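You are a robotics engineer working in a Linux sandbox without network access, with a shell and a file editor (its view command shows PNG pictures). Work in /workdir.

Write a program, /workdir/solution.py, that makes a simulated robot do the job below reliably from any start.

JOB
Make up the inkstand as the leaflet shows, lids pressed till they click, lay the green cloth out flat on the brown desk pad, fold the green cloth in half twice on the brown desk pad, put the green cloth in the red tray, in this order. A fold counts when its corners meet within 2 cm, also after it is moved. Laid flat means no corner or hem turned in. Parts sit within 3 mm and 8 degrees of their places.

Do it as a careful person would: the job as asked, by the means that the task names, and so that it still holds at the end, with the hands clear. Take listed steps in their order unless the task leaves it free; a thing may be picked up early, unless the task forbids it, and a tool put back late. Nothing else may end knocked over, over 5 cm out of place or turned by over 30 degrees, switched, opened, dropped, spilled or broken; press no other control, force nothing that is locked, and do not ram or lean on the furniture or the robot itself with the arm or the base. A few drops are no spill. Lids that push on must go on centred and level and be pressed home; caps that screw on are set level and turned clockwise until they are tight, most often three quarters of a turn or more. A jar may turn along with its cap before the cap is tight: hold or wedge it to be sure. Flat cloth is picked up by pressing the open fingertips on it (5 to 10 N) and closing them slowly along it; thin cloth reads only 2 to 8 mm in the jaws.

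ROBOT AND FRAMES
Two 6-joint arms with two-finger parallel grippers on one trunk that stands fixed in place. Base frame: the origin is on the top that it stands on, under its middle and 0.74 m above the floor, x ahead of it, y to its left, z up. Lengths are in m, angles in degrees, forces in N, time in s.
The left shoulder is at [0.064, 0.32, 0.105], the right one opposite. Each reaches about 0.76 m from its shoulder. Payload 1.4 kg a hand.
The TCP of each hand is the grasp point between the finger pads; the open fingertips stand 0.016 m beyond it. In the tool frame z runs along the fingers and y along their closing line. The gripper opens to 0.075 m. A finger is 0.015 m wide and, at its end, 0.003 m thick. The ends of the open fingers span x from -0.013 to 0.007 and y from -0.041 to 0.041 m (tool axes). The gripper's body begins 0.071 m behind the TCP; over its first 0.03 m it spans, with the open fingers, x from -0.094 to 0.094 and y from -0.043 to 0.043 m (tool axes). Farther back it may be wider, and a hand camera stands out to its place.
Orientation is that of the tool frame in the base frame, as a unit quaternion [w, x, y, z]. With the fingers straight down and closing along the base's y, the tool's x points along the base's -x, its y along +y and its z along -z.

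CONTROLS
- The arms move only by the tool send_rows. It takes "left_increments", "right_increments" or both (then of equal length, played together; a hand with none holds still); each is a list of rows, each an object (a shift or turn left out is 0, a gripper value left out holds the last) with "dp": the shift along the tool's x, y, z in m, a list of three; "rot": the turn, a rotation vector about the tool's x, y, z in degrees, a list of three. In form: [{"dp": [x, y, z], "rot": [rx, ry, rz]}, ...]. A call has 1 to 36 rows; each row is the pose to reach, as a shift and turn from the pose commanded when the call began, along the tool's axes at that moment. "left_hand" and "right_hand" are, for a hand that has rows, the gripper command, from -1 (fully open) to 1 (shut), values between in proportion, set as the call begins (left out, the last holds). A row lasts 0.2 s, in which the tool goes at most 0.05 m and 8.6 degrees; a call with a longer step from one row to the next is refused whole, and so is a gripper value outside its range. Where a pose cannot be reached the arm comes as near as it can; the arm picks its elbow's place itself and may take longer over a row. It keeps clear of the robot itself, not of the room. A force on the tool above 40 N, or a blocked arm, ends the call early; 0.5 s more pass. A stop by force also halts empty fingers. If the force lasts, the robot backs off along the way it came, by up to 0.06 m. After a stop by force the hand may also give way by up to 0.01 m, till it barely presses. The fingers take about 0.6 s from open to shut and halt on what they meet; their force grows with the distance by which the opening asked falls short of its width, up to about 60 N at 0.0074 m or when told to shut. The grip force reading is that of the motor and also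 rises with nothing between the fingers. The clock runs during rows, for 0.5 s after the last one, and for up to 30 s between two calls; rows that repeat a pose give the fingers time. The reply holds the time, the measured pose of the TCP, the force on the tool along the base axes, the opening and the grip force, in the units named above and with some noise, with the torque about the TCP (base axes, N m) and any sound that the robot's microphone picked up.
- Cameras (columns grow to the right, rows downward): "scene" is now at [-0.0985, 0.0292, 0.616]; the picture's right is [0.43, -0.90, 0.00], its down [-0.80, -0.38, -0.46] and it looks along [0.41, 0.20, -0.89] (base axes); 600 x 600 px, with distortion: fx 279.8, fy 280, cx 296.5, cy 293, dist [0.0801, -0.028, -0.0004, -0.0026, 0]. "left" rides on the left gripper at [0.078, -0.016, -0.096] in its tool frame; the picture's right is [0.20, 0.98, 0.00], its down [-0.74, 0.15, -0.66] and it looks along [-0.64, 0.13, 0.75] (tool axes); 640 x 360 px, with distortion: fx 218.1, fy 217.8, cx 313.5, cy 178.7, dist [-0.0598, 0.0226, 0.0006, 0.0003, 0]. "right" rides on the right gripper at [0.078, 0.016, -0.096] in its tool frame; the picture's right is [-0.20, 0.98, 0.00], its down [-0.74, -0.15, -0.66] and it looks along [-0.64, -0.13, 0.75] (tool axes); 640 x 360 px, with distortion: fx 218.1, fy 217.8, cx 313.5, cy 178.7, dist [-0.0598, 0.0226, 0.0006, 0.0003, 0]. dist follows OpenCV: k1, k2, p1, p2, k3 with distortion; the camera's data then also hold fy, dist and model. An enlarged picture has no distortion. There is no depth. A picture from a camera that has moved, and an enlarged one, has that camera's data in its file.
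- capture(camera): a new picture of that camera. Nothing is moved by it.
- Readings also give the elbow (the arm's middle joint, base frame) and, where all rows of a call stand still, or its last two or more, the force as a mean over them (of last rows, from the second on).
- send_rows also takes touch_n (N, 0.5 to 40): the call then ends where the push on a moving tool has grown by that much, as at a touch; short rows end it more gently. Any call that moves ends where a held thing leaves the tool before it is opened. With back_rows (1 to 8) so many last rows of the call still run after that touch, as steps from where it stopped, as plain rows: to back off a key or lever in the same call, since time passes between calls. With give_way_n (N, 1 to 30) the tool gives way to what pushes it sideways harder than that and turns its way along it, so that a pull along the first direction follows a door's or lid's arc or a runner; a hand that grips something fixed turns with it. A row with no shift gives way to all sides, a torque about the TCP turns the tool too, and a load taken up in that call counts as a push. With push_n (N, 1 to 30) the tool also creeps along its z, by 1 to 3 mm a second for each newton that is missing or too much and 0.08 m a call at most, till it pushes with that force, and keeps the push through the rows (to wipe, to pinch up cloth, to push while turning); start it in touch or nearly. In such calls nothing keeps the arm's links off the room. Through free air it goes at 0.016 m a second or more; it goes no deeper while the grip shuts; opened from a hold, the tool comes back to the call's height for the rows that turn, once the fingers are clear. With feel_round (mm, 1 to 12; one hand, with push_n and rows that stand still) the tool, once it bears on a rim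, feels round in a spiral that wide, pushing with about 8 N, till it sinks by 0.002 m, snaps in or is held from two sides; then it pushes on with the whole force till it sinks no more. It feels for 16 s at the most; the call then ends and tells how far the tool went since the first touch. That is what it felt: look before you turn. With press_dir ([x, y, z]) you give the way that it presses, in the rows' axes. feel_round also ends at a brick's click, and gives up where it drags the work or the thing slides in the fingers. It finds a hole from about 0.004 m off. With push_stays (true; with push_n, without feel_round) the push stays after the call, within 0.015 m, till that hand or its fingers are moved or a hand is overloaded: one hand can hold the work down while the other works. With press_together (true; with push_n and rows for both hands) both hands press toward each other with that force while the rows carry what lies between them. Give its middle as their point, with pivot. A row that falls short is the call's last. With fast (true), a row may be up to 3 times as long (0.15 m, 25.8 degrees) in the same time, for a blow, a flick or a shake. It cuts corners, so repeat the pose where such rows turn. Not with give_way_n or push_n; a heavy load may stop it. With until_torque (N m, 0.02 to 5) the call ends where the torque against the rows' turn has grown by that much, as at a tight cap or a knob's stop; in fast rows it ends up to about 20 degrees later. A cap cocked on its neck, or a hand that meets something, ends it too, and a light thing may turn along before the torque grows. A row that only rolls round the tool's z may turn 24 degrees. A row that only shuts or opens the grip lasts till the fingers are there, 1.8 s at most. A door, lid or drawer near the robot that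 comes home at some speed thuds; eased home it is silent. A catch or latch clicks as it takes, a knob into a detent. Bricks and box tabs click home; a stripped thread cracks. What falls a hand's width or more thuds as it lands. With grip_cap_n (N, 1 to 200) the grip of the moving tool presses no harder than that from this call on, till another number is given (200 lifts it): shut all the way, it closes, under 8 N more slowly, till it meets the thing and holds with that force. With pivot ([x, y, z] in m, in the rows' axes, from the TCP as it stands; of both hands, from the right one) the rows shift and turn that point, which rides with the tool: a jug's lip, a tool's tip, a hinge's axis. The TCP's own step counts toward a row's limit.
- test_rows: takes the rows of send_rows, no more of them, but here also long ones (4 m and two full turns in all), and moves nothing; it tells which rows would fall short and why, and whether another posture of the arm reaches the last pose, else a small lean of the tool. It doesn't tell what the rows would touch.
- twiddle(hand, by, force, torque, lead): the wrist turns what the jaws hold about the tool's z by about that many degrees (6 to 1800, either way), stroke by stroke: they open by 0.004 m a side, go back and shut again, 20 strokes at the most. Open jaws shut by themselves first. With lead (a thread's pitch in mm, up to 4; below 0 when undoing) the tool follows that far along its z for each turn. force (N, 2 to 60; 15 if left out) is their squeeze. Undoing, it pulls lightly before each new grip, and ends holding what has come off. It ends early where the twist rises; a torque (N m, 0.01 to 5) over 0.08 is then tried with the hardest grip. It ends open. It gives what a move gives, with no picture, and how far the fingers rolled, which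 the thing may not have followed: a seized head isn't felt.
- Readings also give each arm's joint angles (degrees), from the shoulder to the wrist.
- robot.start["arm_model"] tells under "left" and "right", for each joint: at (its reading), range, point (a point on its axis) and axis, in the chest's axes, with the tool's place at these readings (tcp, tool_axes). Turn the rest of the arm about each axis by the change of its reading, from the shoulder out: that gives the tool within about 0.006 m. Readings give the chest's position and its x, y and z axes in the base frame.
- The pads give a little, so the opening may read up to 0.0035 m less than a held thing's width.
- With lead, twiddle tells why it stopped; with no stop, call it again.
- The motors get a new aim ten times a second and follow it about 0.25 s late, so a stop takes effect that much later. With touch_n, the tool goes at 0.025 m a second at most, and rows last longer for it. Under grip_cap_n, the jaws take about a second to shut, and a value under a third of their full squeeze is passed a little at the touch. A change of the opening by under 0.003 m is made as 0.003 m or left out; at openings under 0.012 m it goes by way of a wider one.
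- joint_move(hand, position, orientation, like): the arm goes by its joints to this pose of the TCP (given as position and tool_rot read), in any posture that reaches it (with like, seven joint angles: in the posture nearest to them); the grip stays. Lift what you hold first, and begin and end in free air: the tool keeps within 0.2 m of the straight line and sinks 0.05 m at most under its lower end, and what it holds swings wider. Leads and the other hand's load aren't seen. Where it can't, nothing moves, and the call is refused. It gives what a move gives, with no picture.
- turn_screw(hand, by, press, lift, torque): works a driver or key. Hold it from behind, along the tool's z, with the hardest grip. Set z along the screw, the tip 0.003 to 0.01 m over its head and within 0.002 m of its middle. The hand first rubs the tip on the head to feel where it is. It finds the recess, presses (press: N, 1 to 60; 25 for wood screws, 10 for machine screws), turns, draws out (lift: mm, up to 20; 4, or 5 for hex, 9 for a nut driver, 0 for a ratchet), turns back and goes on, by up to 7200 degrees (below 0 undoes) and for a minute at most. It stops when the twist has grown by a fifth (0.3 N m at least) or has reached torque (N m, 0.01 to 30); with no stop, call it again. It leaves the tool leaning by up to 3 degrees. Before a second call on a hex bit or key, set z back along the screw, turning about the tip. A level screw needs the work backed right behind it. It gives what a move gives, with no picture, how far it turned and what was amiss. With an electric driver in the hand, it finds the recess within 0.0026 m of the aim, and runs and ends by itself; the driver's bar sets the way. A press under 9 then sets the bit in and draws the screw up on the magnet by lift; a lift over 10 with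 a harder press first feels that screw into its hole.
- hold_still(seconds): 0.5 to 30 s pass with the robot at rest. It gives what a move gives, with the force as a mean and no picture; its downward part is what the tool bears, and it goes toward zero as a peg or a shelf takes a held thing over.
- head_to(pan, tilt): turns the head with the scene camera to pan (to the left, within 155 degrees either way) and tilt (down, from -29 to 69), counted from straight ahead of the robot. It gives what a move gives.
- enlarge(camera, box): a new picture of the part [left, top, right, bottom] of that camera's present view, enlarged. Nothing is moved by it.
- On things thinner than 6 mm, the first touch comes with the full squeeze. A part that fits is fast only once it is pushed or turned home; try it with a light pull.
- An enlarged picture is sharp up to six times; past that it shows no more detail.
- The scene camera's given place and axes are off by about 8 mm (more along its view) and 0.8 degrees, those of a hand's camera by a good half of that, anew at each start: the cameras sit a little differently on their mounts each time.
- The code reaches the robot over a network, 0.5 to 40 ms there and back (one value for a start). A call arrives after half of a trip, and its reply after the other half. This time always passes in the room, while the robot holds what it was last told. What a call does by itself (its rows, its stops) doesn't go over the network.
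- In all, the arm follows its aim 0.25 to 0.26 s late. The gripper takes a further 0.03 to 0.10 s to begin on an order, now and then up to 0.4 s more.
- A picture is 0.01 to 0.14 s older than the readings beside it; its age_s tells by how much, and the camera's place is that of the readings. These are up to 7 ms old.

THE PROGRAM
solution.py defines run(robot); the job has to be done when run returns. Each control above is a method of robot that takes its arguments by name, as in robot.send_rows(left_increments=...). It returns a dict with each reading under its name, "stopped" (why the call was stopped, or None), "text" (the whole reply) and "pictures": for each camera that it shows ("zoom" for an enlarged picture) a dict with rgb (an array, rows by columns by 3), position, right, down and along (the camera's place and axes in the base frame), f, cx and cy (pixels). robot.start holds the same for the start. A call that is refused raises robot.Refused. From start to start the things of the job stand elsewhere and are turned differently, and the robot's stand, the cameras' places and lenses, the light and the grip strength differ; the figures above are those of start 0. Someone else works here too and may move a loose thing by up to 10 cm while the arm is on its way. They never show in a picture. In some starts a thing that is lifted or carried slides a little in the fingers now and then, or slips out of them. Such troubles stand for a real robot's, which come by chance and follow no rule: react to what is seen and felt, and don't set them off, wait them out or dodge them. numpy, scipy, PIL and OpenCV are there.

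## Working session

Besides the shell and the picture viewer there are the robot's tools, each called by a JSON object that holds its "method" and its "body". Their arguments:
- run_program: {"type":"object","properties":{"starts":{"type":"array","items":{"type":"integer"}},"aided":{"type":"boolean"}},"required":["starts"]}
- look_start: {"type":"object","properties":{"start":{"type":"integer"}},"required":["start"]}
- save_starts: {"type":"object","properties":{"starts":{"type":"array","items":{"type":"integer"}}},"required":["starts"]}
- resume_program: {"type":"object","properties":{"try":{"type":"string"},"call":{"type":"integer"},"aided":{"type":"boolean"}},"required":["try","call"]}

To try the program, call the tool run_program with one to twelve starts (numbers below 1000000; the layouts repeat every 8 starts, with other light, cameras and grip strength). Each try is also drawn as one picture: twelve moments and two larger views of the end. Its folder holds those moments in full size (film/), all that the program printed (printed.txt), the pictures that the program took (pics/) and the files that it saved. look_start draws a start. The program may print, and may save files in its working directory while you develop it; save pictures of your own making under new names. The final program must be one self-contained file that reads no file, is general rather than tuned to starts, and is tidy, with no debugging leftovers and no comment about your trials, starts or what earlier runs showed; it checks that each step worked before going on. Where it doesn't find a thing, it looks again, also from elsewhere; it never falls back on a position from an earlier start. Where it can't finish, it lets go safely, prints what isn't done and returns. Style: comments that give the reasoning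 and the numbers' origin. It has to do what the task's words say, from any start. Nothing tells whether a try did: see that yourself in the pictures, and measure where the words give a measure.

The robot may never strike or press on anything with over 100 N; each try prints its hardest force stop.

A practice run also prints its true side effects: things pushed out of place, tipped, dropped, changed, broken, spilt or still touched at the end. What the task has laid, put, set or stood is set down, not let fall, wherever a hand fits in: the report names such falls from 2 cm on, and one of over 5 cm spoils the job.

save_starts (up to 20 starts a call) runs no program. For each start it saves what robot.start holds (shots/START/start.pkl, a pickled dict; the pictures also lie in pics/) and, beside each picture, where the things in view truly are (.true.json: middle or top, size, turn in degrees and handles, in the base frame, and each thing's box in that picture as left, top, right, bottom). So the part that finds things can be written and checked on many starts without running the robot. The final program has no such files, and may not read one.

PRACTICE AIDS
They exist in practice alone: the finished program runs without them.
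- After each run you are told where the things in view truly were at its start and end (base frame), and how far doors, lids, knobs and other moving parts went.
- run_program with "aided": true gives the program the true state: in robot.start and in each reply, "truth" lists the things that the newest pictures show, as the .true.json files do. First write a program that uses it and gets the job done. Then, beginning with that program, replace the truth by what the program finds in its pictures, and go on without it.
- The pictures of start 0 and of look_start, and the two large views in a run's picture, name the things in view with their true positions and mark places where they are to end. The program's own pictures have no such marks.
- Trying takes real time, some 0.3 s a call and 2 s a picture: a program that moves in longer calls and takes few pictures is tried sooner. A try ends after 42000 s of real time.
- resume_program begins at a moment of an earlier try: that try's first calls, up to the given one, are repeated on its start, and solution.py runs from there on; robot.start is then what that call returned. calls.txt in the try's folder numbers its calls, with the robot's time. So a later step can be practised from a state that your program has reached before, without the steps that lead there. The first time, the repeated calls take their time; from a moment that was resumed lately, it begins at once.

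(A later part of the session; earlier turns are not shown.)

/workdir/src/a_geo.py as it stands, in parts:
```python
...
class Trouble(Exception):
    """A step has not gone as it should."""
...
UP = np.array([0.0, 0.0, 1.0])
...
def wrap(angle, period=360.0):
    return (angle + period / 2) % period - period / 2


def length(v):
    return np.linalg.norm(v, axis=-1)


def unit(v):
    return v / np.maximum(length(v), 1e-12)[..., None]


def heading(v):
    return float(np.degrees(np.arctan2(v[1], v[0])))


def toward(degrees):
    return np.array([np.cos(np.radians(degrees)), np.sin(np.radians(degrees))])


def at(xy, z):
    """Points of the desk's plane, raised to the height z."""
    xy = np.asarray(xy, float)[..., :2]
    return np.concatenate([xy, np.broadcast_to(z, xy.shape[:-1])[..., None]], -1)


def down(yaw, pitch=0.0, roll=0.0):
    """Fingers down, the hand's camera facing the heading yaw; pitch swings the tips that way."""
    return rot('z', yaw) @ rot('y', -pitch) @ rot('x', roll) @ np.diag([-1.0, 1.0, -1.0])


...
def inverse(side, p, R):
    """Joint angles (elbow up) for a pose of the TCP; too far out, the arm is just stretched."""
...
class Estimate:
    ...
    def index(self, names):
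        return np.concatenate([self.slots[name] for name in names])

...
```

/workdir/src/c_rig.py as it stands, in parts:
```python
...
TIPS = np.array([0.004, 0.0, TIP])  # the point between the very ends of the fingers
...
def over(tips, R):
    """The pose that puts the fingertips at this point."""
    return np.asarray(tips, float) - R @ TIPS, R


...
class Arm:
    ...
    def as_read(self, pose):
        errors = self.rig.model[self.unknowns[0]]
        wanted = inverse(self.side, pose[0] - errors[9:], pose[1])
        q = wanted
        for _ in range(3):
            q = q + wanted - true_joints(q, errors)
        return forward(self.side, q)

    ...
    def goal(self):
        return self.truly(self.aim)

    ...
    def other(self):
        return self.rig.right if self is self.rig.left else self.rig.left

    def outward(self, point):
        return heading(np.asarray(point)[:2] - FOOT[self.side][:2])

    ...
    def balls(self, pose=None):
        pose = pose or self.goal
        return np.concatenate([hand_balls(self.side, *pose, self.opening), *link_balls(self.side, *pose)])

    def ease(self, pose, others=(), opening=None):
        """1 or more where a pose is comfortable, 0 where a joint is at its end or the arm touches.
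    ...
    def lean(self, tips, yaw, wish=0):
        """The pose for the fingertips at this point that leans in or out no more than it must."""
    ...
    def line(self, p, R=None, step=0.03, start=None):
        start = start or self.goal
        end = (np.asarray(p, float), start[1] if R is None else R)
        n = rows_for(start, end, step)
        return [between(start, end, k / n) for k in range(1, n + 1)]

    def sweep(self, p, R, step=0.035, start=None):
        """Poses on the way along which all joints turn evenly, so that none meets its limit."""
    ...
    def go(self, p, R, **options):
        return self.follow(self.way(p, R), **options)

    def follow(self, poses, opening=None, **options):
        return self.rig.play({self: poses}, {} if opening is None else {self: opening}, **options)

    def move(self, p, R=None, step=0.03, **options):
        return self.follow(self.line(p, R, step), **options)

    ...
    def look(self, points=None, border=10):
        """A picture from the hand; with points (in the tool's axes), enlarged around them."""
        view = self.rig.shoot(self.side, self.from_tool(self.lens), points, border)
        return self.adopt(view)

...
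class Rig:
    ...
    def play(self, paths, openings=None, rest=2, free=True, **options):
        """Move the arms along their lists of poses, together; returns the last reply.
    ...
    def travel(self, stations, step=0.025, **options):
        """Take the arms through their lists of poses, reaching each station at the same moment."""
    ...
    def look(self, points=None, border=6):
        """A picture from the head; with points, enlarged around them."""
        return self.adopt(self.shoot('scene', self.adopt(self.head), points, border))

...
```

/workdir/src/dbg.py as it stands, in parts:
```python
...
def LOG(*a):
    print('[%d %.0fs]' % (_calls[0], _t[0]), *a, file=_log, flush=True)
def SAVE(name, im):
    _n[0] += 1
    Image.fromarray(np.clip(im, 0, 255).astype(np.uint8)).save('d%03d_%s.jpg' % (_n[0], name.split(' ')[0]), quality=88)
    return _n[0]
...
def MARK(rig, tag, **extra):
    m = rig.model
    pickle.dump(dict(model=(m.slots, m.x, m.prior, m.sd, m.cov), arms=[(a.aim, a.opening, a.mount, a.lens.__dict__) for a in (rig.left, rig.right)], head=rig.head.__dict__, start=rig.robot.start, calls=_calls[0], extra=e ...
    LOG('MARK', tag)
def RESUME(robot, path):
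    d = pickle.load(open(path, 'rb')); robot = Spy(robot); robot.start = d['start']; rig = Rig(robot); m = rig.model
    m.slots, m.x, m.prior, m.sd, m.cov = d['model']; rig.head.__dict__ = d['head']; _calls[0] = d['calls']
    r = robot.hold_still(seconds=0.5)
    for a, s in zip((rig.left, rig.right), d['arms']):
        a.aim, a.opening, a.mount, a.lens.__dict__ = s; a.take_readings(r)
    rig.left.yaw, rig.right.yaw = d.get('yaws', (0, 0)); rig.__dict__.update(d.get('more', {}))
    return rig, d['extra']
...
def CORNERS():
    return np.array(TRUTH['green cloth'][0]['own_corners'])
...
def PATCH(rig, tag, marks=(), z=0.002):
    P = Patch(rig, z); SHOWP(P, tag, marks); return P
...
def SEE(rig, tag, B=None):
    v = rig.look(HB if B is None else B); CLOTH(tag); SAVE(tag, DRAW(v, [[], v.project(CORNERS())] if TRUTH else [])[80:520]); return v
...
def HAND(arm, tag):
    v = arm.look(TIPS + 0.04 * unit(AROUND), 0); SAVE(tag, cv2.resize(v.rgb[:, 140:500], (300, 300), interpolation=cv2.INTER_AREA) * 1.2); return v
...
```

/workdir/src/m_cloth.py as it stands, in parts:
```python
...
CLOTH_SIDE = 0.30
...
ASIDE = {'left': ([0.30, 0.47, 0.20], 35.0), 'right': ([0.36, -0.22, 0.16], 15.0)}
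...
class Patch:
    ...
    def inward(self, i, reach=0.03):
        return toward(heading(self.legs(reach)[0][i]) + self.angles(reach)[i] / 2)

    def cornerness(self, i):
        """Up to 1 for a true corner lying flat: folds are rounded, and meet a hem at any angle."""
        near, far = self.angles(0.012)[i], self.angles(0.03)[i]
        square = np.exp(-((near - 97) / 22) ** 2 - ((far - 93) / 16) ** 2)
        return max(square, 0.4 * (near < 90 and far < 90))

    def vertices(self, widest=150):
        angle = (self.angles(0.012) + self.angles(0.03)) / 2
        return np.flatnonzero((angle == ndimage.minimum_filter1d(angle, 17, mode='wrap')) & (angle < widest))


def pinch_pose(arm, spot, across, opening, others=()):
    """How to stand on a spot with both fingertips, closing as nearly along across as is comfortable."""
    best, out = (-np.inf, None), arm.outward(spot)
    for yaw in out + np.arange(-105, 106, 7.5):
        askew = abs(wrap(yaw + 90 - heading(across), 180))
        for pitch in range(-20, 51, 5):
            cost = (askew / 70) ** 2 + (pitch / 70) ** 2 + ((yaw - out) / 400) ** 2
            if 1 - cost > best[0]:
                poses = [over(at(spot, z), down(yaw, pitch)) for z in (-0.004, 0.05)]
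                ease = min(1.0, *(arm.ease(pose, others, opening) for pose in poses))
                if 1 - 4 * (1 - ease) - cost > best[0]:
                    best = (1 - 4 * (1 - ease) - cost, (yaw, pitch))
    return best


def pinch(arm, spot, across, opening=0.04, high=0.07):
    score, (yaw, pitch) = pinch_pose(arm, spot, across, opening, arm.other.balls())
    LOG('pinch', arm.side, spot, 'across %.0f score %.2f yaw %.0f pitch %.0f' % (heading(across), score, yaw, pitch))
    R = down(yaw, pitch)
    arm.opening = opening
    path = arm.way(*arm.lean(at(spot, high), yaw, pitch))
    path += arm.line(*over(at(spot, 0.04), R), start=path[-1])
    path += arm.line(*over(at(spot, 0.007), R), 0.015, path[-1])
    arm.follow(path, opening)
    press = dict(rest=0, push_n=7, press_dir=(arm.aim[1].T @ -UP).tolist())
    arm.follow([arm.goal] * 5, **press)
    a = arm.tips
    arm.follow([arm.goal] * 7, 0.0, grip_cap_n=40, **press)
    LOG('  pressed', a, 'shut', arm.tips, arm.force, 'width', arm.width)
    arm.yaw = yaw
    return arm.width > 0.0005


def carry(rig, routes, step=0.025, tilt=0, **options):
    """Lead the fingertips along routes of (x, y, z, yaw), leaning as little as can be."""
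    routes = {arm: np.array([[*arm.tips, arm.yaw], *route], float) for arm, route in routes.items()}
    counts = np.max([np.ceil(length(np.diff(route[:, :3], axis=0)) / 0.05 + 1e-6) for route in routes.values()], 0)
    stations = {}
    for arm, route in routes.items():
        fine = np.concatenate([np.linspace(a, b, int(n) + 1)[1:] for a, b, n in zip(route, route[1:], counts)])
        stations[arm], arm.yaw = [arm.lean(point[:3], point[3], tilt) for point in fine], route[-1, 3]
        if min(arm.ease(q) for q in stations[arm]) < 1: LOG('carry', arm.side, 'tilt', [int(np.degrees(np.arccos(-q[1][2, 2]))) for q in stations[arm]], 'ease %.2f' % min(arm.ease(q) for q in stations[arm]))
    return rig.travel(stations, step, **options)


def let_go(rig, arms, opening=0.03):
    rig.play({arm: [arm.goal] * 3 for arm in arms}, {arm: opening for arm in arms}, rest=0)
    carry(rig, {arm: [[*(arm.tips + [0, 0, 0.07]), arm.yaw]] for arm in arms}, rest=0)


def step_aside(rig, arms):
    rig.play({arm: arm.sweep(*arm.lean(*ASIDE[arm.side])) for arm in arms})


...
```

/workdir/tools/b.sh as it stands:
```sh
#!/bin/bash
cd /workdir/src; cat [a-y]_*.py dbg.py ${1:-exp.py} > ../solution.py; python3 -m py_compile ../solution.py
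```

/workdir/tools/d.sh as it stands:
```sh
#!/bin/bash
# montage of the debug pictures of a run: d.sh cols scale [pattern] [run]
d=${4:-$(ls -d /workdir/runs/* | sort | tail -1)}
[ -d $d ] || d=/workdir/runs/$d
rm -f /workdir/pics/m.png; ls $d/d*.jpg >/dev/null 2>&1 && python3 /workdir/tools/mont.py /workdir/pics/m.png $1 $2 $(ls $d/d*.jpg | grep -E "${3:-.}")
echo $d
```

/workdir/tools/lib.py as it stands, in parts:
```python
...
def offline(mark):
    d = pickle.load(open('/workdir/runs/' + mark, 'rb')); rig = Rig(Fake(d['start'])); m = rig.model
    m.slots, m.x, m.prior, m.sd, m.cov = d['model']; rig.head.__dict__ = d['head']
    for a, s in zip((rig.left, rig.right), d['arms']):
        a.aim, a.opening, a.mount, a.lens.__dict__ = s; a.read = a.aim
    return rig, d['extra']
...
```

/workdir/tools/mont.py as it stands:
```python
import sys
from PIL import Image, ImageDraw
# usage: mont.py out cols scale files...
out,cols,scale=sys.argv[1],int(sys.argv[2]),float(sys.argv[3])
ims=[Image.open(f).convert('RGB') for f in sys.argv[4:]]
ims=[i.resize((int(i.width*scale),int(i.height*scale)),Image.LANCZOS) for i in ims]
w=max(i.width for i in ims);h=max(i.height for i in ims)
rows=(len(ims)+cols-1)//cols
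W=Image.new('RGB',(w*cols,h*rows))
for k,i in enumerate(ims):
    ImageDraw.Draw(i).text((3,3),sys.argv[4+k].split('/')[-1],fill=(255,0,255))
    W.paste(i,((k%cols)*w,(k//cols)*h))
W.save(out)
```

{"method": "resume_program", "body": {"try": "022_start0", "call": 101, "aided": true}}

```text
start 0: the program ran to its end; ended at 189 s after 20 calls; force stops 0; side effects: none; picture: runs/025_start0/film.png
truly, at the start (base frame, m): inkstand base middle [0.11, 0.538, 0.015], turned 94.0 degrees; inkwell middle [0.278, 0.631, 0.027], turned 97.0 degrees; pen socket middle [0.375, 0.525, 0.022], turned 92.0 degrees; desk pen middle [0.355, 0.474, 0.066], turned 92.0 degrees; inkwell middle [0.35, 0.634, 0.027], turned 88.0 degrees; pen socket middle [0.259, 0.522, 0.022], turned 92.0 degrees; desk pen middle [0.283, 0.471, 0.066], turned 92.0 degrees; sand shaker middle [0.317, 0.524, 0.028], turned 92.0 degrees; inkwell lid middle [0.351, 0.574, 0.015], turned 92.0 degrees; inkwell lid middle [0.279, 0.571, 0.015], turned 92.0 degrees; green cloth middle [0.185, 0.217, 0.025], its own corners [[0.276, 0.157, 0.006], [0.256, 0.236, 0.001], [0.128, 0.3, 0.001], [0.152, 0.144, 0.001]], 18% lying open; brown desk pad top [0.2, 0.215, 0.0], turned 90.0 degrees; red tray inside top [0.235, -0.137, 0.005], turned 90.0 degrees; inkstand leaflet middle [-0.139, 0.569, 0.133], turned 78.0 degrees; red tray middle [0.235, -0.137, 0.011], turned 90.0 degrees; inkstand parts tray middle [0.316, 0.558, 0.019], turned 92.0 degrees
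truly, at the end (base frame, m): inkstand base middle [0.11, 0.538, 0.015], turned 94.0 degrees; inkwell middle [0.278, 0.631, 0.027], turned 97.0 degrees; pen socket middle [0.375, 0.525, 0.022], turned 92.0 degrees; desk pen middle [0.355, 0.474, 0.066], turned 92.0 degrees; inkwell middle [0.35, 0.634, 0.027], turned 88.0 degrees; pen socket middle [0.259, 0.522, 0.022], turned 92.0 degrees; desk pen middle [0.283, 0.471, 0.066], turned 92.0 degrees; sand shaker middle [0.317, 0.524, 0.028], turned 92.0 degrees; inkwell lid middle [0.351, 0.574, 0.015], turned 92.0 degrees; inkwell lid middle [0.279, 0.571, 0.015], turned 92.0 degrees; green cloth middle [0.217, 0.201, 0.006], its own corners [[0.164, 0.05, 0.003], [0.268, 0.22, 0.001], [0.375, 0.324, 0.001], [0.192, 0.301, 0.001]], 48% lying open; brown desk pad top [0.2, 0.215, 0.0], turned 90.0 degrees; red tray inside top [0.235, -0.137, 0.005], turned 90.0 degrees; red tray middle [0.235, -0.137, 0.011], turned 90.0 degrees; inkstand parts tray middle [0.316, 0.558, 0.019], turned 92.0 degrees; inkstand leaflet middle [-0.139, 0.569, 0.133], turned 78.0 degrees
```

```bash
cd /workdir && d=$(tools/d.sh 3 0.8) && cut -c1-220 $d/log.txt
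```

```text
[105 156s] pinch left [0.3154 0.124 ] across 159 score 0.94 yaw -110 pitch 10
[108 168s]   pressed [0.3162 0.1255 0.001 ] shut [0.3183 0.124  0.0011] [-0.3 -0.3  8.3] width 0.0022
[112 176s] 0.24 [ 1.5 -1.8  1.9] [1.  3.8 2.3] 0.0022 0.002
[113 176s] CLOTH hang [[0.365, 0.022, 0.317], [0.352, 0.225, 0.138], [0.337, 0.312, 0.05], [0.394, 0.269, 0.3]] 0.15 0.336 {}
[114 177s] 0.26 [-2.1 -5.2 -1.1] [-1.8  2.9 -3.3] 0.0022 0.002
[115 177s] CLOTH hang [[0.366, 0.031, 0.324], [0.361, 0.233, 0.145], [0.338, 0.314, 0.049], [0.395, 0.287, 0.301]] 0.15 0.334 {}
[116 178s] 0.28 [ 0.9 -9.5  0.5] [-2.6  5.6 -4.3] 0.0022 0.002
[117 178s] CLOTH hang [[0.366, 0.041, 0.33], [0.364, 0.242, 0.147], [0.346, 0.321, 0.047], [0.396, 0.303, 0.3]] 0.15 0.341 {}
[117 178s] MARK hang
[118 185s] MARK laid
[121 189s]    >> send_rows ['right hand out of reach, approached as far as the arm can: row 4 (row 4: joint 4 at its end (1 is at the shoulder); short by 0.032 m and 4.0 degrees)']
[121 189s] FAILED Trouble('a pose was out of reach') [('main', 1145), ('step_aside', 951), ('play', 694)]
```

View /workdir/pics/m.png

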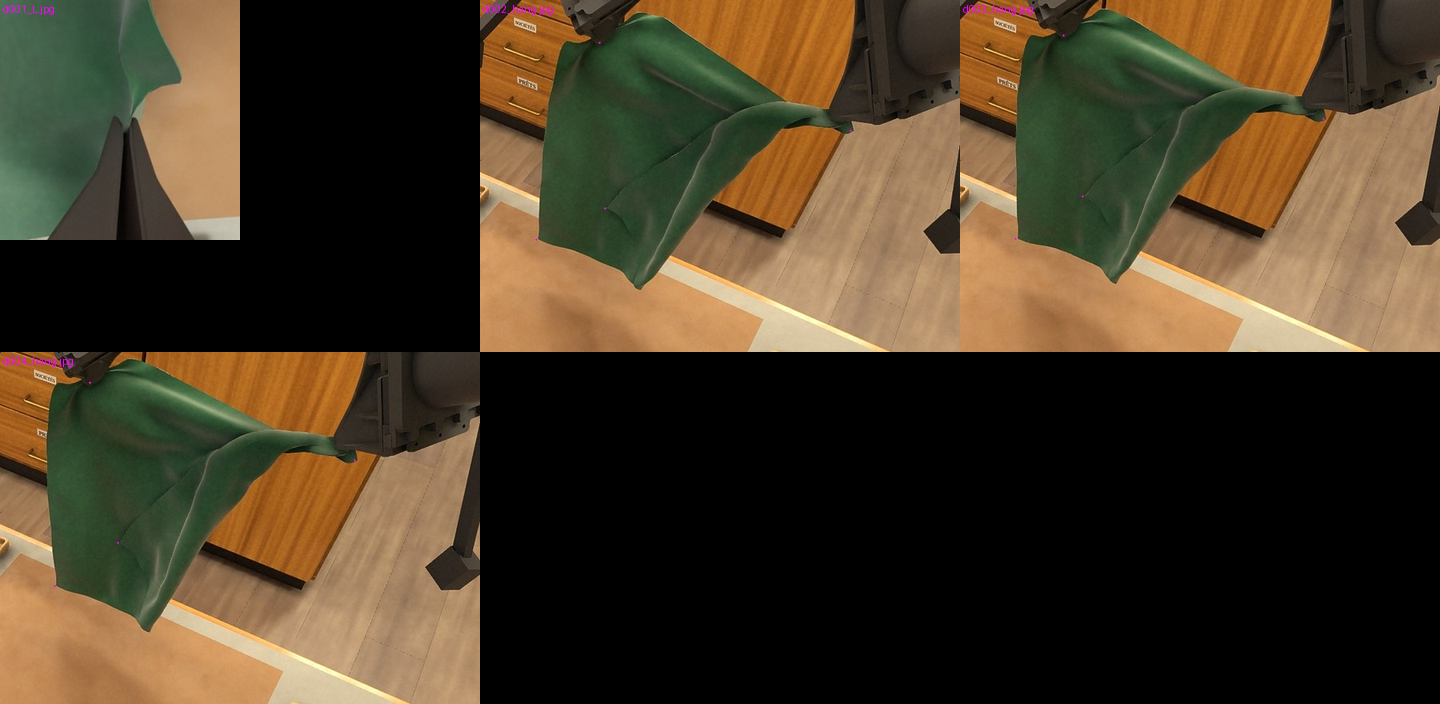

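```bash
cd /workdir && tail -4 runs/025_start0/calls.txt | cut -c1-300; cat > /tmp/t.py <<'EOF'
exec(open('/workdir/tools/lib.py').read())
rig,e=offline('025_start0/mark_laid.pkl'); L,R=rig.left,rig.right
p=R.lean(R.tips+[0,0,0.07],55); print(R.ease(p), inverse('right',*R.as_read(p)))
q=R.lean(*ASIDE['right']); print(R.ease(q), inverse('right',*R.as_read(q)))
for s in R.sweep(*q,start=p): print(s[0], inverse('right',*R.as_read(s)))
EOF
python3 /tmp/t.py
```

```text
118 184.6 s send_rows
119 186.0 s send_rows
120 187.5 s send_rows
121 188.9 s send_rows
1.548659596484919 [71.2564 33.9984 65.0749 75.6107 89.2808 16.9061]
1.2125920946867375 [15.2412 10.3883 79.8789 78.2993 89.3354  0.8913]
[0.2084 0.0583 0.1068] [66.5885 32.0308 66.3086 75.8348 89.2853 15.5715]
[0.2348 0.0393 0.1145] [61.9205 30.0633 67.5422 76.0588 89.2899 14.237 ]
[0.2591 0.0183 0.1219] [57.2526 28.0958 68.7759 76.2829 89.2944 12.9024]
[ 0.281  -0.0045  0.1291] [52.5847 26.1283 70.0096 76.5069 89.299  11.5678]
[ 0.3004 -0.0288  0.136 ] [47.9167 24.1608 71.2433 76.731  89.3035 10.2333]
[ 0.3172 -0.0545  0.1426] [43.2488 22.1933 72.4769 76.955  89.3081  8.8987]
[ 0.3313 -0.0811  0.1489] [38.5809 20.2258 73.7106 77.179  89.3126  7.5641]
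[ 0.3428 -0.1084  0.155 ] [33.9129 18.2583 74.9443 77.4031 89.3172  6.2296]
[ 0.3515 -0.1362  0.1608] [29.245  16.2908 76.1779 77.6271 89.3217  4.895 ]
[ 0.3574 -0.1642  0.1663] [24.5771 14.3233 77.4116 77.8512 89.3263  3.5604]
[ 0.3607 -0.1921  0.1715] [19.9091 12.3558 78.6453 78.0752 89.3308  2.2259]
[ 0.3614 -0.2196  0.1764] [15.2412 10.3883 79.8789 78.2993 89.3354  0.8913]
```

```bash
cd /workdir && python3 - <<'EOF'
p='src/m_cloth.py'; s=open(p).read()
s=s.replace("return rig.travel(stations, step, **options)","return rig.travel(stations, step, free=False, **options)")
s=s.replace('''    arm.yaw = yaw
    return arm.width > 0.0005''','''    arm.yaw = yaw
    arm.move(arm.goal[0] + 0.015 * UP)
    return arm.width > 0.0005''')
s=s.replace('''    carry(rig, {arm: [[*(arm.tips + [0, 0, 0.07]), arm.yaw]] for arm in arms}, rest=0)''','''    rig.travel({arm: [arm.lean(arm.tips + [0, 0, 0.06], arm.yaw)] for arm in arms})''')
s=s.replace('''    rig.play({arm: arm.sweep(*arm.lean(*ASIDE[arm.side])) for arm in arms})''','''    for arm in arms:
        arm.go(*arm.lean(*ASIDE[arm.side]))''')
open(p,'w').write(s)
EOF
cat > src/exp.py <<'EOF'
def main(robot):
    rig, e = RESUME(robot, '/workdir/runs/022_start0/mark_tri.pkl'); L, R = rig.left, rig.right
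    carry(rig, {R: [[0.16, 0.01, 0.015, 55]]}); let_go(rig, [R]); step_aside(rig, [R])
    P = PATCH(rig, 'tri')
    for arm, k in ((R, 3), (L, 2)):
        i = np.argmin(length(P.rim - CORNERS()[k, :2])); d = P.inward(i, 0.04)
        pinch(arm, CORNERS()[k, :2] + 0.03 * d, d, 0.04)
        if arm is R: carry(rig, {R: [[*(R.tips + [-0.01, 0.04, 0.01]), R.yaw]]}); rig.look()
    carry(rig, {L: [[0.3, 0.33, 0.16, -45], [0.38, 0.26, 0.33, -45]], R: [[0.34, 0.11, 0.16, R.yaw], [0.38, 0.05, 0.33, 45]]})
    for s in (0.22, 0.24):
        carry(rig, {L: [[0.38, 0.05 + s, 0.33, -45]]}); LOG(s, L.force, R.force, L.width, R.width); SEE(rig, 'hang')
    MARK(rig, 'hang')
    way = [(0.45, 0.30), (0.43, 0.23), (0.30, 0.12), (0.21, 0.05), (0.17, 0.025)]
    carry(rig, {L: [[x, 0.28, z, -45] for x, z in way], R: [[x, 0.05, z, 45] for x, z in way]})
    MARK(rig, 'laid')
    let_go(rig, [L, R], 0.04); step_aside(rig, [L, R])
    PATCH(rig, 'flat'); MARK(rig, 'flat')
EOF
tools/b.sh
```

```text
(no output)
```

{"method": "resume_program", "body": {"try": "022_start0", "call": 101, "aided": true}}

```text
start 0: the program ran to its end; ended at 183 s after 17 calls; force stops 0; side effects: signing cloth is still touched; picture: runs/026_start0/film.png
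truly, at the start (base frame, m): inkstand base middle [0.11, 0.538, 0.015], turned 94.0 degrees; inkwell middle [0.278, 0.631, 0.027], turned 97.0 degrees; pen socket middle [0.375, 0.525, 0.022], turned 92.0 degrees; desk pen middle [0.355, 0.474, 0.066], turned 92.0 degrees; inkwell middle [0.35, 0.634, 0.027], turned 88.0 degrees; pen socket middle [0.259, 0.522, 0.022], turned 92.0 degrees; desk pen middle [0.283, 0.471, 0.066], turned 92.0 degrees; sand shaker middle [0.317, 0.524, 0.028], turned 92.0 degrees; inkwell lid middle [0.351, 0.574, 0.015], turned 92.0 degrees; inkwell lid middle [0.279, 0.571, 0.015], turned 92.0 degrees; green cloth middle [0.185, 0.217, 0.025], its own corners [[0.276, 0.157, 0.006], [0.256, 0.236, 0.001], [0.128, 0.3, 0.001], [0.152, 0.144, 0.001]], 18% lying open; brown desk pad top [0.2, 0.215, 0.0], turned 90.0 degrees; red tray inside top [0.235, -0.137, 0.005], turned 90.0 degrees; inkstand leaflet middle [-0.139, 0.569, 0.133], turned 78.0 degrees; red tray middle [0.235, -0.137, 0.011], turned 90.0 degrees; inkstand parts tray middle [0.316, 0.558, 0.019], turned 92.0 degrees
truly, at the end (base frame, m): inkstand base middle [0.11, 0.538, 0.015], turned 94.0 degrees; inkwell middle [0.278, 0.631, 0.027], turned 97.0 degrees; pen socket middle [0.375, 0.525, 0.022], turned 92.0 degrees; desk pen middle [0.355, 0.474, 0.066], turned 92.0 degrees; inkwell middle [0.35, 0.634, 0.027], turned 88.0 degrees; pen socket middle [0.259, 0.522, 0.022], turned 92.0 degrees; desk pen middle [0.283, 0.471, 0.066], turned 92.0 degrees; sand shaker middle [0.317, 0.524, 0.028], turned 92.0 degrees; inkwell lid middle [0.351, 0.574, 0.015], turned 92.0 degrees; inkwell lid middle [0.279, 0.571, 0.015], turned 92.0 degrees; green cloth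 middle [0.222, 0.179, 0.007], its own corners [[0.183, -0.016, 0.017], [0.282, 0.221, 0.004], [0.204, 0.384, 0.001], [0.317, 0.159, 0.011]], 44% lying open; brown desk pad top [0.2, 0.215, 0.0], turned 90.0 degrees; red tray inside top [0.235, -0.137, 0.005], turned 90.0 degrees; inkstand parts tray middle [0.316, 0.558, 0.019], turned 92.0 degrees; red tray middle [0.235, -0.137, 0.011], turned 90.0 degrees; inkstand leaflet middle [-0.139, 0.569, 0.133], turned 78.0 degrees
```

```bash
cd /workdir && d=$(tools/d.sh 2 0.8) && cut -c1-220 $d/log.txt
```

```text
[108 161s] CLOTH 1 tri area 0.53 [[0.135, -0.016, 0.022], [0.27, 0.215, 0.004], [0.203, 0.384, 0.001], [0.348, 0.11, 0.001]] 0.5 0.035 {}
[108 161s] pinch right [0.32   0.1209] across 159 score 0.95 yaw 66 pitch 15
[111 171s]   pressed [0.3202 0.1207 0.0024] shut [0.3207 0.1229 0.0025] [0.2 1.4 9.6] width 0.002
[114 173s] pinch left [0.2049 0.3494] across -108 score 0.97 yaw -26 pitch 5
[117 182s]   pressed [0.2045 0.3486 0.0013] shut [0.2042 0.3487 0.0001] [1.8 0.6 9.3] width 0.0
[118 183s]    >> send_rows ['stopped in row 3 (left hand): the held thing left the tool; the commanded pose is now the measured one']
[118 183s] FAILED Trouble('stopped in row 3 (left hand): the held thing left the tool; the commanded pose is now the measured one') [('main', 1140), ('pinch', 930), ('move', 606), ('follow', 603), ('play', 694)]
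```

View /workdir/pics/m.png

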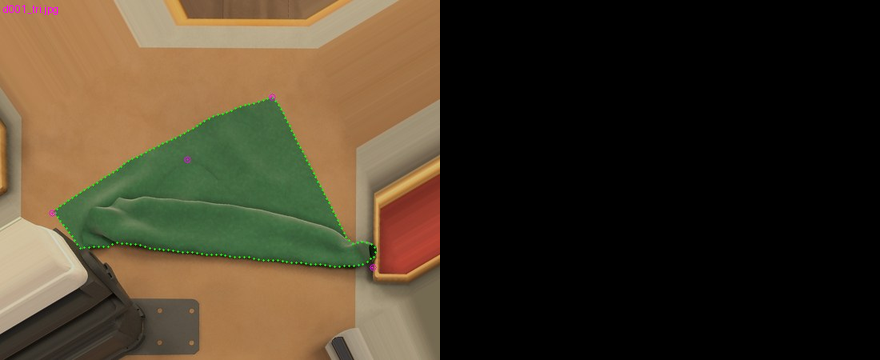

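```bash
cd /workdir
python3 - <<'EOF'
p='/workdir/src/m_cloth.py'; s=open(p).read()
i=s.index('def pinch_pose')
s=s[:i].rstrip()+'''

    def hems(self):
        """Pairs of true corners that have a straight hem between them, with how sure that is."""
        corners, found = [i for i in self.vertices(125) if self.cornerness(i) > 0.05], []
        for i in corners:
            for j in corners:
                chord = self.rim[j] - self.rim[i]
                if 0.88 < length(chord) / CLOTH_SIDE < 1.06:
                    stretch = np.roll(self.rim, -i, 0)[:(j - i) % len(self.rim)] - self.rim[i]
                    bow = np.abs(stretch @ toward(heading(chord) + 90)).max()
                    found.append((self.cornerness(i) * self.cornerness(j) * np.exp(-(bow / 0.025) ** 2), i, j))
        return sorted(found, reverse=True)


def pinch_pose(arm, outer, inner, others=()):
    """How to stand with the fingertips on two places: a score up to 1, and the hand's yaw and pitch."""
    best, out, opening = (-np.inf, None), arm.outward(inner), length(outer - inner)
    square = heading(outer - inner) + 90
    for yaw in out + wrap(square + np.arange(0, 360, 7.5) - out):
        for pitch in range(-20, 51, 5):
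            cost = (wrap(yaw - square, 180) / 50) ** 2 + (pitch / 70) ** 2 + ((yaw - out) / 400) ** 2
            if abs(yaw - out) <= 105 and 1 - cost > best[0]:
                poses = [over(tips, down(yaw, pitch)) for tips in (at(inner, -0.004), at((outer + inner) / 2, 0.04))]
                ease = min(1.0, *(arm.ease(pose, others, opening) for pose in poses))
                if 1 - 4 * (1 - ease) - cost > best[0]:
                    best = (1 - 4 * (1 - ease) - cost, (yaw, pitch))
    return best


def pinch(arm, outer, inner, high=0.05, push=7, cap=40):
    """Set the fingertips on two places of the cloth and gather it toward the inner one."""
    score, (yaw, pitch) = pinch_pose(arm, outer, inner, arm.other.balls())
    if score < -1:
        raise Trouble('the %s hand cannot get at the cloth' % arm.side)
    R, spot, arm.opening, arm.yaw = down(yaw, pitch), (outer + inner) / 2, length(outer - inner) - 0.003, yaw
    path = arm.way(*arm.lean(at(spot, high), yaw, pitch) if high > 0.05 else over(at(spot, 0.04), R))
    arm.follow(path + arm.line(*over(at(spot, 0.006), R), 0.015, path[-1]), arm.opening)
    press = dict(rest=0, push_n=push, press_dir=(arm.aim[1].T @ -UP).tolist())
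    arm.follow([arm.goal] * 5, **press)
    a = arm.tips
    try:
        slide = np.sign(R[:2, 1] @ (inner - outer)) * R[:, 1] * arm.opening / 2
        p, R = arm.goal
        arm.follow([(p + slide * min(k / 3, 1), R) for k in range(1, 7)], 0.0, grip_cap_n=cap, **press)
        w = arm.width
        arm.move(arm.goal[0] + 0.012 * UP + 0.4 * slide)
    except Trouble:
        w = -1
    LOG('pinch', arm.side, spot, 'score %.2f yaw %.0f pitch %.0f z %.1f' % (score, yaw, pitch, a[2] * 1000), 'width', w, arm.width)
    return arm.width > 0.0005


def carry(rig, routes, step=0.025, tilt=0, **options):
    """Lead the fingertips along routes of (x, y, z, yaw), leaning as little as can be."""
    routes = {arm: np.array([[*(arm.goal[0] + arm.goal[1] @ TIPS), arm.yaw], *route], float) for arm, route in routes.items()}
    counts = np.max([np.ceil(length(np.diff(route[:, :3], axis=0)) / 0.05 + 1e-6) for route in routes.values()], 0)
    stations = {}
    for arm, route in routes.items():
        fine = np.concatenate([np.linspace(a, b, int(n) + 1)[1:] for a, b, n in zip(route, route[1:], counts)])
        stations[arm], arm.yaw = [arm.lean(point[:3], point[3], tilt) for point in fine], route[-1, 3]
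        if min(arm.ease(q) for q in stations[arm]) < 0.6: LOG('carry', arm.side, 'tilt', [int(np.degrees(np.arccos(-q[1][2, 2]))) for q in stations[arm]], 'ease %.2f' % min(arm.ease(q) for q in stations[arm]))
    return rig.travel(stations, step, free=False, **options)


def let_go(rig, arms, opening=0.05):
    rig.play({arm: [arm.goal] * 3 for arm in arms}, {arm: opening for arm in arms}, rest=0)
    rig.travel({arm: [arm.lean(arm.tips + [0, 0, 0.05], arm.yaw)] for arm in arms})


def step_aside(rig, arms):
    for arm in arms:
        arm.go(*arm.lean(*ASIDE[arm.side]))


def take_hem(rig, left, right, grips):
    """Pinch the two ends of a hem."""
    along = unit(left - right)
    for arm, corner, way in ((rig.right, right, along), (rig.left, left, -along)):
        end, inset, gather, skew = grips[arm]
        inward = toward(heading(along) + 90)
        outer = corner + end * way + inset * inward
        if not pinch(arm, outer, outer + gather * unit(way + skew * inward)):
            raise Trouble('no pinch')
'''
open(p,'w').write(s)
EOF
cat > src/exp.py <<'EOF'
def main(robot):
    rig, e = RESUME(robot, '/workdir/runs/022_start0/mark_tri.pkl'); L, R = rig.left, rig.right
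    carry(rig, {R: [[0.16, 0.01, 0.015, 55]]}); let_go(rig, [R]); step_aside(rig, [R])
    P = PATCH(rig, 'tri'); LOG(P.hems()); MARK(rig, 'tri')
    _, i, j = P.hems()[0]; a, b = sorted([P.rim[i], P.rim[j]], key=lambda p: -p[1])
    g = (0.006, 0.008, 0.05, 0)
    take_hem(rig, a, b, {L: g, R: g}); HAND(L, 'L'); HAND(R, 'R')
    carry(rig, {L: [[0.3, 0.29, 0.16, -10], [0.38, 0.25, 0.33, 0]], R: [[0.34, 0.12, 0.16, -10], [0.38, 0.08, 0.33, 0]]})
    for s in (0.17, 0.19):
        carry(rig, {L: [[0.38, 0.08 + s, 0.33, 0]]}); LOG(s, L.force, R.force, L.width, R.width); SEE(rig, 'hang')
    MARK(rig, 'hang')
    way = [(0.45, 0.31), (0.43, 0.24), (0.30, 0.12), (0.21, 0.05), (0.16, 0.025)]
    carry(rig, {L: [[x, 0.25, z, 0] for x, z in way], R: [[x, 0.07, z, 0] for x, z in way]})
    MARK(rig, 'laid')
    let_go(rig, [L, R]); step_aside(rig, [R, L])
    PATCH(rig, 'flat'); MARK(rig, 'flat')
EOF
tools/b.sh
```

```text
(no output)
```

{"method": "resume_program", "body": {"try": "022_start0", "call": 101, "aided": true}}

```text
start 0: the program ran to its end; ended at 200 s after 29 calls; force stops 0; side effects: none; picture: runs/027_start0/film.png
truly, at the start (base frame, m): inkstand base middle [0.11, 0.538, 0.015], turned 94.0 degrees; inkwell middle [0.278, 0.631, 0.027], turned 97.0 degrees; pen socket middle [0.375, 0.525, 0.022], turned 92.0 degrees; desk pen middle [0.355, 0.474, 0.066], turned 92.0 degrees; inkwell middle [0.35, 0.634, 0.027], turned 88.0 degrees; pen socket middle [0.259, 0.522, 0.022], turned 92.0 degrees; desk pen middle [0.283, 0.471, 0.066], turned 92.0 degrees; sand shaker middle [0.317, 0.524, 0.028], turned 92.0 degrees; inkwell lid middle [0.351, 0.574, 0.015], turned 92.0 degrees; inkwell lid middle [0.279, 0.571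, 0.015], turned 92.0 degrees; green cloth middle [0.185, 0.217, 0.025], its own corners [[0.276, 0.157, 0.006], [0.256, 0.236, 0.001], [0.128, 0.3, 0.001], [0.152, 0.144, 0.001]], 18% lying open; brown desk pad top [0.2, 0.215, 0.0], turned 90.0 degrees; red tray inside top [0.235, -0.137, 0.005], turned 90.0 degrees; inkstand leaflet middle [-0.139, 0.569, 0.133], turned 78.0 degrees; red tray middle [0.235, -0.137, 0.011], turned 90.0 degrees; inkstand parts tray middle [0.316, 0.558, 0.019], turned 92.0 degrees
truly, at the end (base frame, m): inkstand base middle [0.11, 0.538, 0.015], turned 94.0 degrees; inkwell middle [0.278, 0.631, 0.027], turned 97.0 degrees; pen socket middle [0.375, 0.525, 0.022], turned 92.0 degrees; desk pen middle [0.355, 0.474, 0.066], turned 92.0 degrees; inkwell middle [0.35, 0.634, 0.027], turned 88.0 degrees; pen socket middle [0.259, 0.522, 0.022], turned 92.0 degrees; desk pen middle [0.283, 0.471, 0.066], turned 92.0 degrees; sand shaker middle [0.317, 0.524, 0.028], turned 92.0 degrees; inkwell lid middle [0.351, 0.574, 0.015], turned 92.0 degrees; inkwell lid middle [0.279, 0.571, 0.015], turned 92.0 degrees; green cloth middle [0.277, 0.146, 0.004], its own corners [[0.38, -0.03, 0.016], [0.448, 0.268, -0.001], [0.152, 0.258, 0.013], [0.174, 0.059, 0.003]], 78% lying open; brown desk pad top [0.2, 0.215, 0.0], turned 90.0 degrees; red tray inside top [0.235, -0.137, 0.005], turned 90.0 degrees; inkstand parts tray middle [0.316, 0.558, 0.019], turned 92.0 degrees; red tray middle [0.235, -0.137, 0.011], turned 90.0 degrees
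```

```bash
cd /workdir && d=$(tools/d.sh 3 0.8) && cut -c1-220 $d/log.txt
```

```text
[108 162s] CLOTH 1 tri area 0.53 [[0.125, -0.016, 0.011], [0.27, 0.215, 0.004], [0.203, 0.384, 0.001], [0.348, 0.11, 0.001]] 0.51 0.035 {}
[108 162s] [(0.16294677383158823, 132, 287), (1.656650712379744e-42, 287, 132)]
[108 162s] MARK tri
[112 170s] pinch right [0.3254 0.1322] score 0.95 yaw 27 pitch 15 z 3.4 width 0.0018 0.002
[116 178s] pinch left [0.2131 0.3494] score 1.00 yaw 27 pitch 0 z -0.1 width 0.0014 0.0014
[120 183s] 0.17 [1.3 1.3 1. ] [-2. -1. -3.] 0.0014 0.002
[121 183s] CLOTH hang [[0.392, 0.022, 0.054], [0.414, 0.286, 0.049], [0.392, 0.255, 0.341], [0.395, 0.088, 0.318]] 0.18 0.356 {}
[122 184s] 0.19 [ 0.6 -0.3  2. ] [-2.7 -1.6 -4.1] 0.0014 0.002
[123 184s] CLOTH hang [[0.396, 0.025, 0.054], [0.409, 0.299, 0.049], [0.392, 0.273, 0.341], [0.395, 0.088, 0.318]] 0.18 0.356 {}
[123 184s] MARK hang
[124 190s] MARK laid
[130 200s] CLOTH 6 flat area 0.85 [[0.38, -0.03, 0.016], [0.448, 0.268, -0.001], [0.152, 0.258, 0.013], [0.174, 0.059, 0.003]] 0.78 0.031 {}
[130 200s] MARK flat
```

View /workdir/pics/m.png

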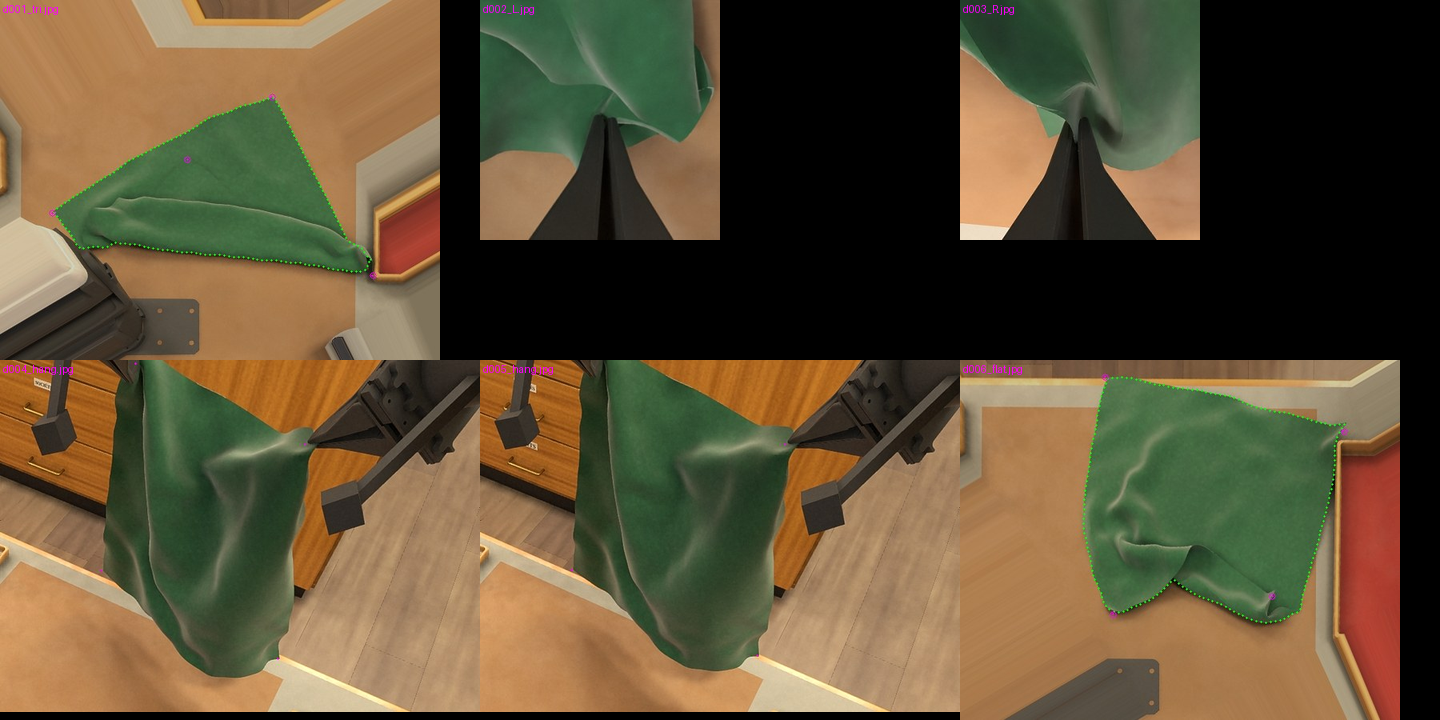

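```bash
cd /workdir && cat > /tmp/t.py <<'EOF'
exec(open('/workdir/tools/lib.py').read())
rig,e=offline('027_start0/mark_flat.pkl'); L,R=rig.left,rig.right
xs=np.arange(0.12,0.33,0.02)
print('x',xs)
for arm,ys in ((L,(0.34,0.29,0.25,0.21,0.17)),(R,(0.1,0.06,0.02))):
  for yaw in (-20,0,20,40):
    for y in ys:
        row=[]
        for x in xs:
            ok=[p for p in range(-45,75,5) if arm.ease(over([x,y,0.03],down(yaw,p)),opening=0.04)>0.8]
            row.append('%3d:%-3d'%(min(ok),max(ok)) if ok else '   -   ')
        print(arm.side[0],'%3d %.2f'%(yaw,y),' '.join(row))
EOF
python3 /tmp/t.py
```

```text
x [0.12 0.14 0.16 0.18 0.2  0.22 0.24 0.26 0.28 0.3  0.32]
l -20 0.34    -       -    -45:-45 -40:-15 -35:0   -35:10  -30:55  -25:55  -25:55  -20:55  -20:55 
l -20 0.29    -       -       -    -35:-30 -35:-15 -30:-5  -30:10  -25:20  -25:55  -20:55  -20:55 
l -20 0.25    -       -    -40:-35 -35:-20 -30:-10 -30:0   -25:10  -25:20  -20:55  -20:55  -15:55 
l -20 0.21 -45:-15 -40:-10 -35:-5  -30:0   -30:5   -25:10  -25:20  -20:55  -20:55  -20:55  -15:55 
l -20 0.17 -40:30  -35:35  -35:50  -30:55  -30:55  -25:55  -25:55  -20:55  -20:55  -15:55  -15:55 
l   0 0.34    -       -       -    -35:-25 -35:-10 -30:0   -25:10  -25:20  -20:55  -20:55  -15:55 
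l   0 0.29    -       -       -    -35:-25 -35:-10 -30:0   -25:10  -25:20  -20:55  -20:55  -15:55 
l   0 0.25    -    -45:-35 -40:-20 -35:-10 -35:0   -30:10  -25:20  -25:55  -20:55  -20:55  -15:55 
l   0 0.21 -45:-5  -45:10  -40:25  -35:35  -35:55  -30:55  -25:55  -25:55  -20:55  -20:55  -15:55 
l   0 0.17 -45:45  -45:55  -40:55  -35:55  -30:55  -30:55  -25:55  -25:55  -20:55  -20:55  -15:55 
l  20 0.34    -       -    -40:-40 -35:-25 -30:-10 -30:0   -25:10  -25:25  -20:55  -20:55  -15:55 
l  20 0.29    -       -    -40:-30 -40:-10 -35:5   -30:15  -30:55  -25:55  -25:55  -20:55  -20:55 
l  20 0.25    -    -45:-15 -45:5   -40:20  -35:35  -35:55  -30:55  -30:55  -25:55  -20:55  -20:55 
l  20 0.21 -45:-20 -45:0   -45:30  -45:55  -40:55  -35:55  -35:55  -30:55  -25:55  -25:55  -20:55 
l  20 0.17 -45:35  -45:40  -45:45  -45:50  -40:55  -40:55  -35:55  -30:55  -25:55  -25:55  -20:55 
l  40 0.34    -       -    -40:-30 -35:-10 -35:5   -30:25  -30:55  -25:55  -25:55  -25:55  -20:55 
l  40 0.29    -    -45:-40 -45:-5  -45:15  -40:30  -35:55  -35:55  -30:55  -30:55  -25:55  -25:55 
l  40 0.25    -    -45:-30 -45:-5  -45:20  -45:50  -40:55  -40:55  -35:55  -30:55  -30:55  -25:55 
l  40 0.21 -45:-40 -45:-10 -45:35  -45:40  -45:45  -45:50  -45:55  -40:55  -35:55  -30:55  -30:55 
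l  40 0.17 -45:20  -45:25  -45:30  -45:35  -45:40  -45:45  -45:50  -45:55  -40:55  -35:55  -30:55 
r -20 0.10 -45:25  -45:30  -45:35  -45:40  -45:45  -40:50  -30:50  -25:55  -15:55   -5:55    0:55 
r -20 0.06 -45:25  -45:30  -45:35  -45:40  -45:45  -45:50  -40:55  -30:55  -25:55  -20:55  -10:55 
r -20 0.02 -45:25  -45:30  -45:35  -45:40  -45:45  -45:50  -40:55  -35:55  -30:55  -25:55  -20:55 
r   0 0.10 -35:55  -30:55  -25:55  -20:55  -15:55  -10:55   -5:55   -5:55    0:55    5:55    5:55 
r   0 0.06 -40:40  -35:45  -30:50  -30:55  -25:55  -20:55  -15:55  -10:55  -10:55   -5:55    0:55 
r   0 0.02 -45:5   -40:15  -40:25  -35:35  -30:45  -25:55  -20:55  -20:55  -15:55  -10:55  -10:55 
r  20 0.10 -15:45  -10:45  -10:45   -5:55   -5:55   -5:55    0:55    0:55    5:55    5:55   10:55 
r  20 0.06 -20:5   -20:15  -15:25  -15:35  -10:40  -10:55  -10:55   -5:55   -5:55    0:55    0:55 
r  20 0.02 -30:-5  -25:5   -25:15  -20:25  -20:40  -15:50  -15:55  -10:55  -10:55   -5:55   -5:55 
r  40 0.10  -5:15   -5:20   -5:30   -5:40    0:55    0:55    0:55    5:55    5:55    5:55   10:55 
r  40 0.06 -15:0   -10:10  -10:25  -10:35  -10:50   -5:55   -5:55   -5:55    0:55    0:55    5:55 
r  40 0.02 -20:0   -20:15  -15:35  -15:45  -15:55  -10:55  -10:55  -10:55   -5:55   -5:55    0:55 
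```

```bash
cd /workdir && cat > src/exp.py <<'EOF'
def both(rig, stations, **o):
    L, R = rig.left, rig.right
    S = {arm: [over(at(np.array([x, y]) + k * s / 2 * toward(yaw + 90), z), down(yaw, pitch)) for x, y, z, s, yaw, pitch in stations] for arm, k in ((L, 1), (R, -1))}
    LOG('ease', [(round(L.ease(a, R.balls(b)), 1), round(R.ease(b), 1)) for a, b in zip(S[L], S[R])])
    return rig.travel(S, free=False, **o)
def main(robot):
    rig, e = RESUME(robot, '/workdir/runs/027_start0/mark_hang.pkl'); L, R = rig.left, rig.right
    both(rig, [(0.45, 0.17, 0.31, 0.195, 0, 50), (0.43, 0.17, 0.24, 0.195, 5, 50), (0.30, 0.155, 0.12, 0.195, 10, 50), (0.235, 0.14, 0.05, 0.195, 10, 50)])
    LOG(L.force, R.force)
    B = np.array([[x, y, 0.02] for x in (0.15, 0.4) for y in (0, 0.3)])
    def pics():
        SEE(rig, 'h', B); SAVE('L', L.look().rgb[::-1, ::-1] * 1.3); SAVE('R', R.look().rgb[::-1, ::-1] * 1.3)
    pics(); MARK(rig, 'low')
    rig.play({a: [a.goal] * 3 for a in (L, R)}, {L: 0.05, R: 0.05}, rest=0)
    pics()
    both(rig, [(0.225, 0.14, 0.09, 0.195, 10, 30)]); step_aside(rig, [R, L])
    PATCH(rig, 'flat'); MARK(rig, 'flat')
EOF
tools/b.sh
```

```text
(no output)
```

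{"method": "resume_program", "body": {"try": "027_start0", "call": 123, "aided": true}}

```text
start 0: the program ran to its end; ended at 190 s after 2 calls; force stops 0; side effects: signing cloth is still touched; picture: runs/028_start0/film.png
truly, at the start (base frame, m): inkstand base middle [0.11, 0.538, 0.015], turned 94.0 degrees; inkwell middle [0.278, 0.631, 0.027], turned 97.0 degrees; pen socket middle [0.375, 0.525, 0.022], turned 92.0 degrees; desk pen middle [0.355, 0.474, 0.066], turned 92.0 degrees; inkwell middle [0.35, 0.634, 0.027], turned 88.0 degrees; pen socket middle [0.259, 0.522, 0.022], turned 92.0 degrees; desk pen middle [0.283, 0.471, 0.066], turned 92.0 degrees; sand shaker middle [0.317, 0.524, 0.028], turned 92.0 degrees; inkwell lid middle [0.351, 0.574, 0.015], turned 92.0 degrees; inkwell lid middle [0.279, 0.571, 0.015], turned 92.0 degrees; green cloth middle [0.185, 0.217, 0.025], its own corners [[0.276, 0.157, 0.006], [0.256, 0.236, 0.001], [0.128, 0.3, 0.001], [0.152, 0.144, 0.001]], 18% lying open; brown desk pad top [0.2, 0.215, 0.0], turned 90.0 degrees; red tray inside top [0.235, -0.137, 0.005], turned 90.0 degrees; inkstand leaflet middle [-0.139, 0.569, 0.133], turned 78.0 degrees; red tray middle [0.235, -0.137, 0.011], turned 90.0 degrees; inkstand parts tray middle [0.316, 0.558, 0.019], turned 92.0 degrees
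truly, at the end (base frame, m): inkstand base middle [0.11, 0.538, 0.015], turned 94.0 degrees; inkwell middle [0.278, 0.631, 0.027], turned 97.0 degrees; pen socket middle [0.375, 0.525, 0.022], turned 92.0 degrees; desk pen middle [0.355, 0.474, 0.066], turned 92.0 degrees; inkwell middle [0.35, 0.634, 0.027], turned 88.0 degrees; pen socket middle [0.259, 0.522, 0.022], turned 92.0 degrees; desk pen middle [0.283, 0.471, 0.066], turned 92.0 degrees; sand shaker middle [0.317, 0.524, 0.028], turned 92.0 degrees; inkwell lid middle [0.351, 0.574, 0.015], turned 92.0 degrees; inkwell lid middle [0.279, 0.571, 0.015], turned 92.0 degrees; green cloth middle [0.347, 0.145, 0.013], its own corners [[0.349, 0.02, 0.001], [0.45, 0.28, -0.05], [0.234, 0.239, 0.068], [0.27, 0.045, 0.039]], 60% lying open; brown desk pad top [0.2, 0.215, 0.0], turned 90.0 degrees; red tray inside top [0.235, -0.137, 0.005], turned 90.0 degrees; red tray middle [0.235, -0.137, 0.011], turned 90.0 degrees; inkstand parts tray middle [0.316, 0.558, 0.019], turned 92.0 degrees
```

```bash
cd /workdir && d=$(tools/d.sh 3 0.7) && cut -c1-220 $d/log.txt
```

```text
[124 185s] ease [(2.1, -1.2), (2.1, -1.2), (2.1, 6.1), (1.3, 3.1)]
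[125 190s]    >> send_rows ["left hand out of reach, approached as far as the arm can: row 22 (row 22: the arm would meet the robot's body; short by 0.006 m and 0.0 degrees)"]
[125 190s] FAILED Trouble('a pose was out of reach') [('main', 1087), ('both', 1084), ('travel', 704), ('play', 694)]
```

View /workdir/pics/m.png

```text
The path /workdir/pics/m.png does not exist. Please provide a valid path.
```

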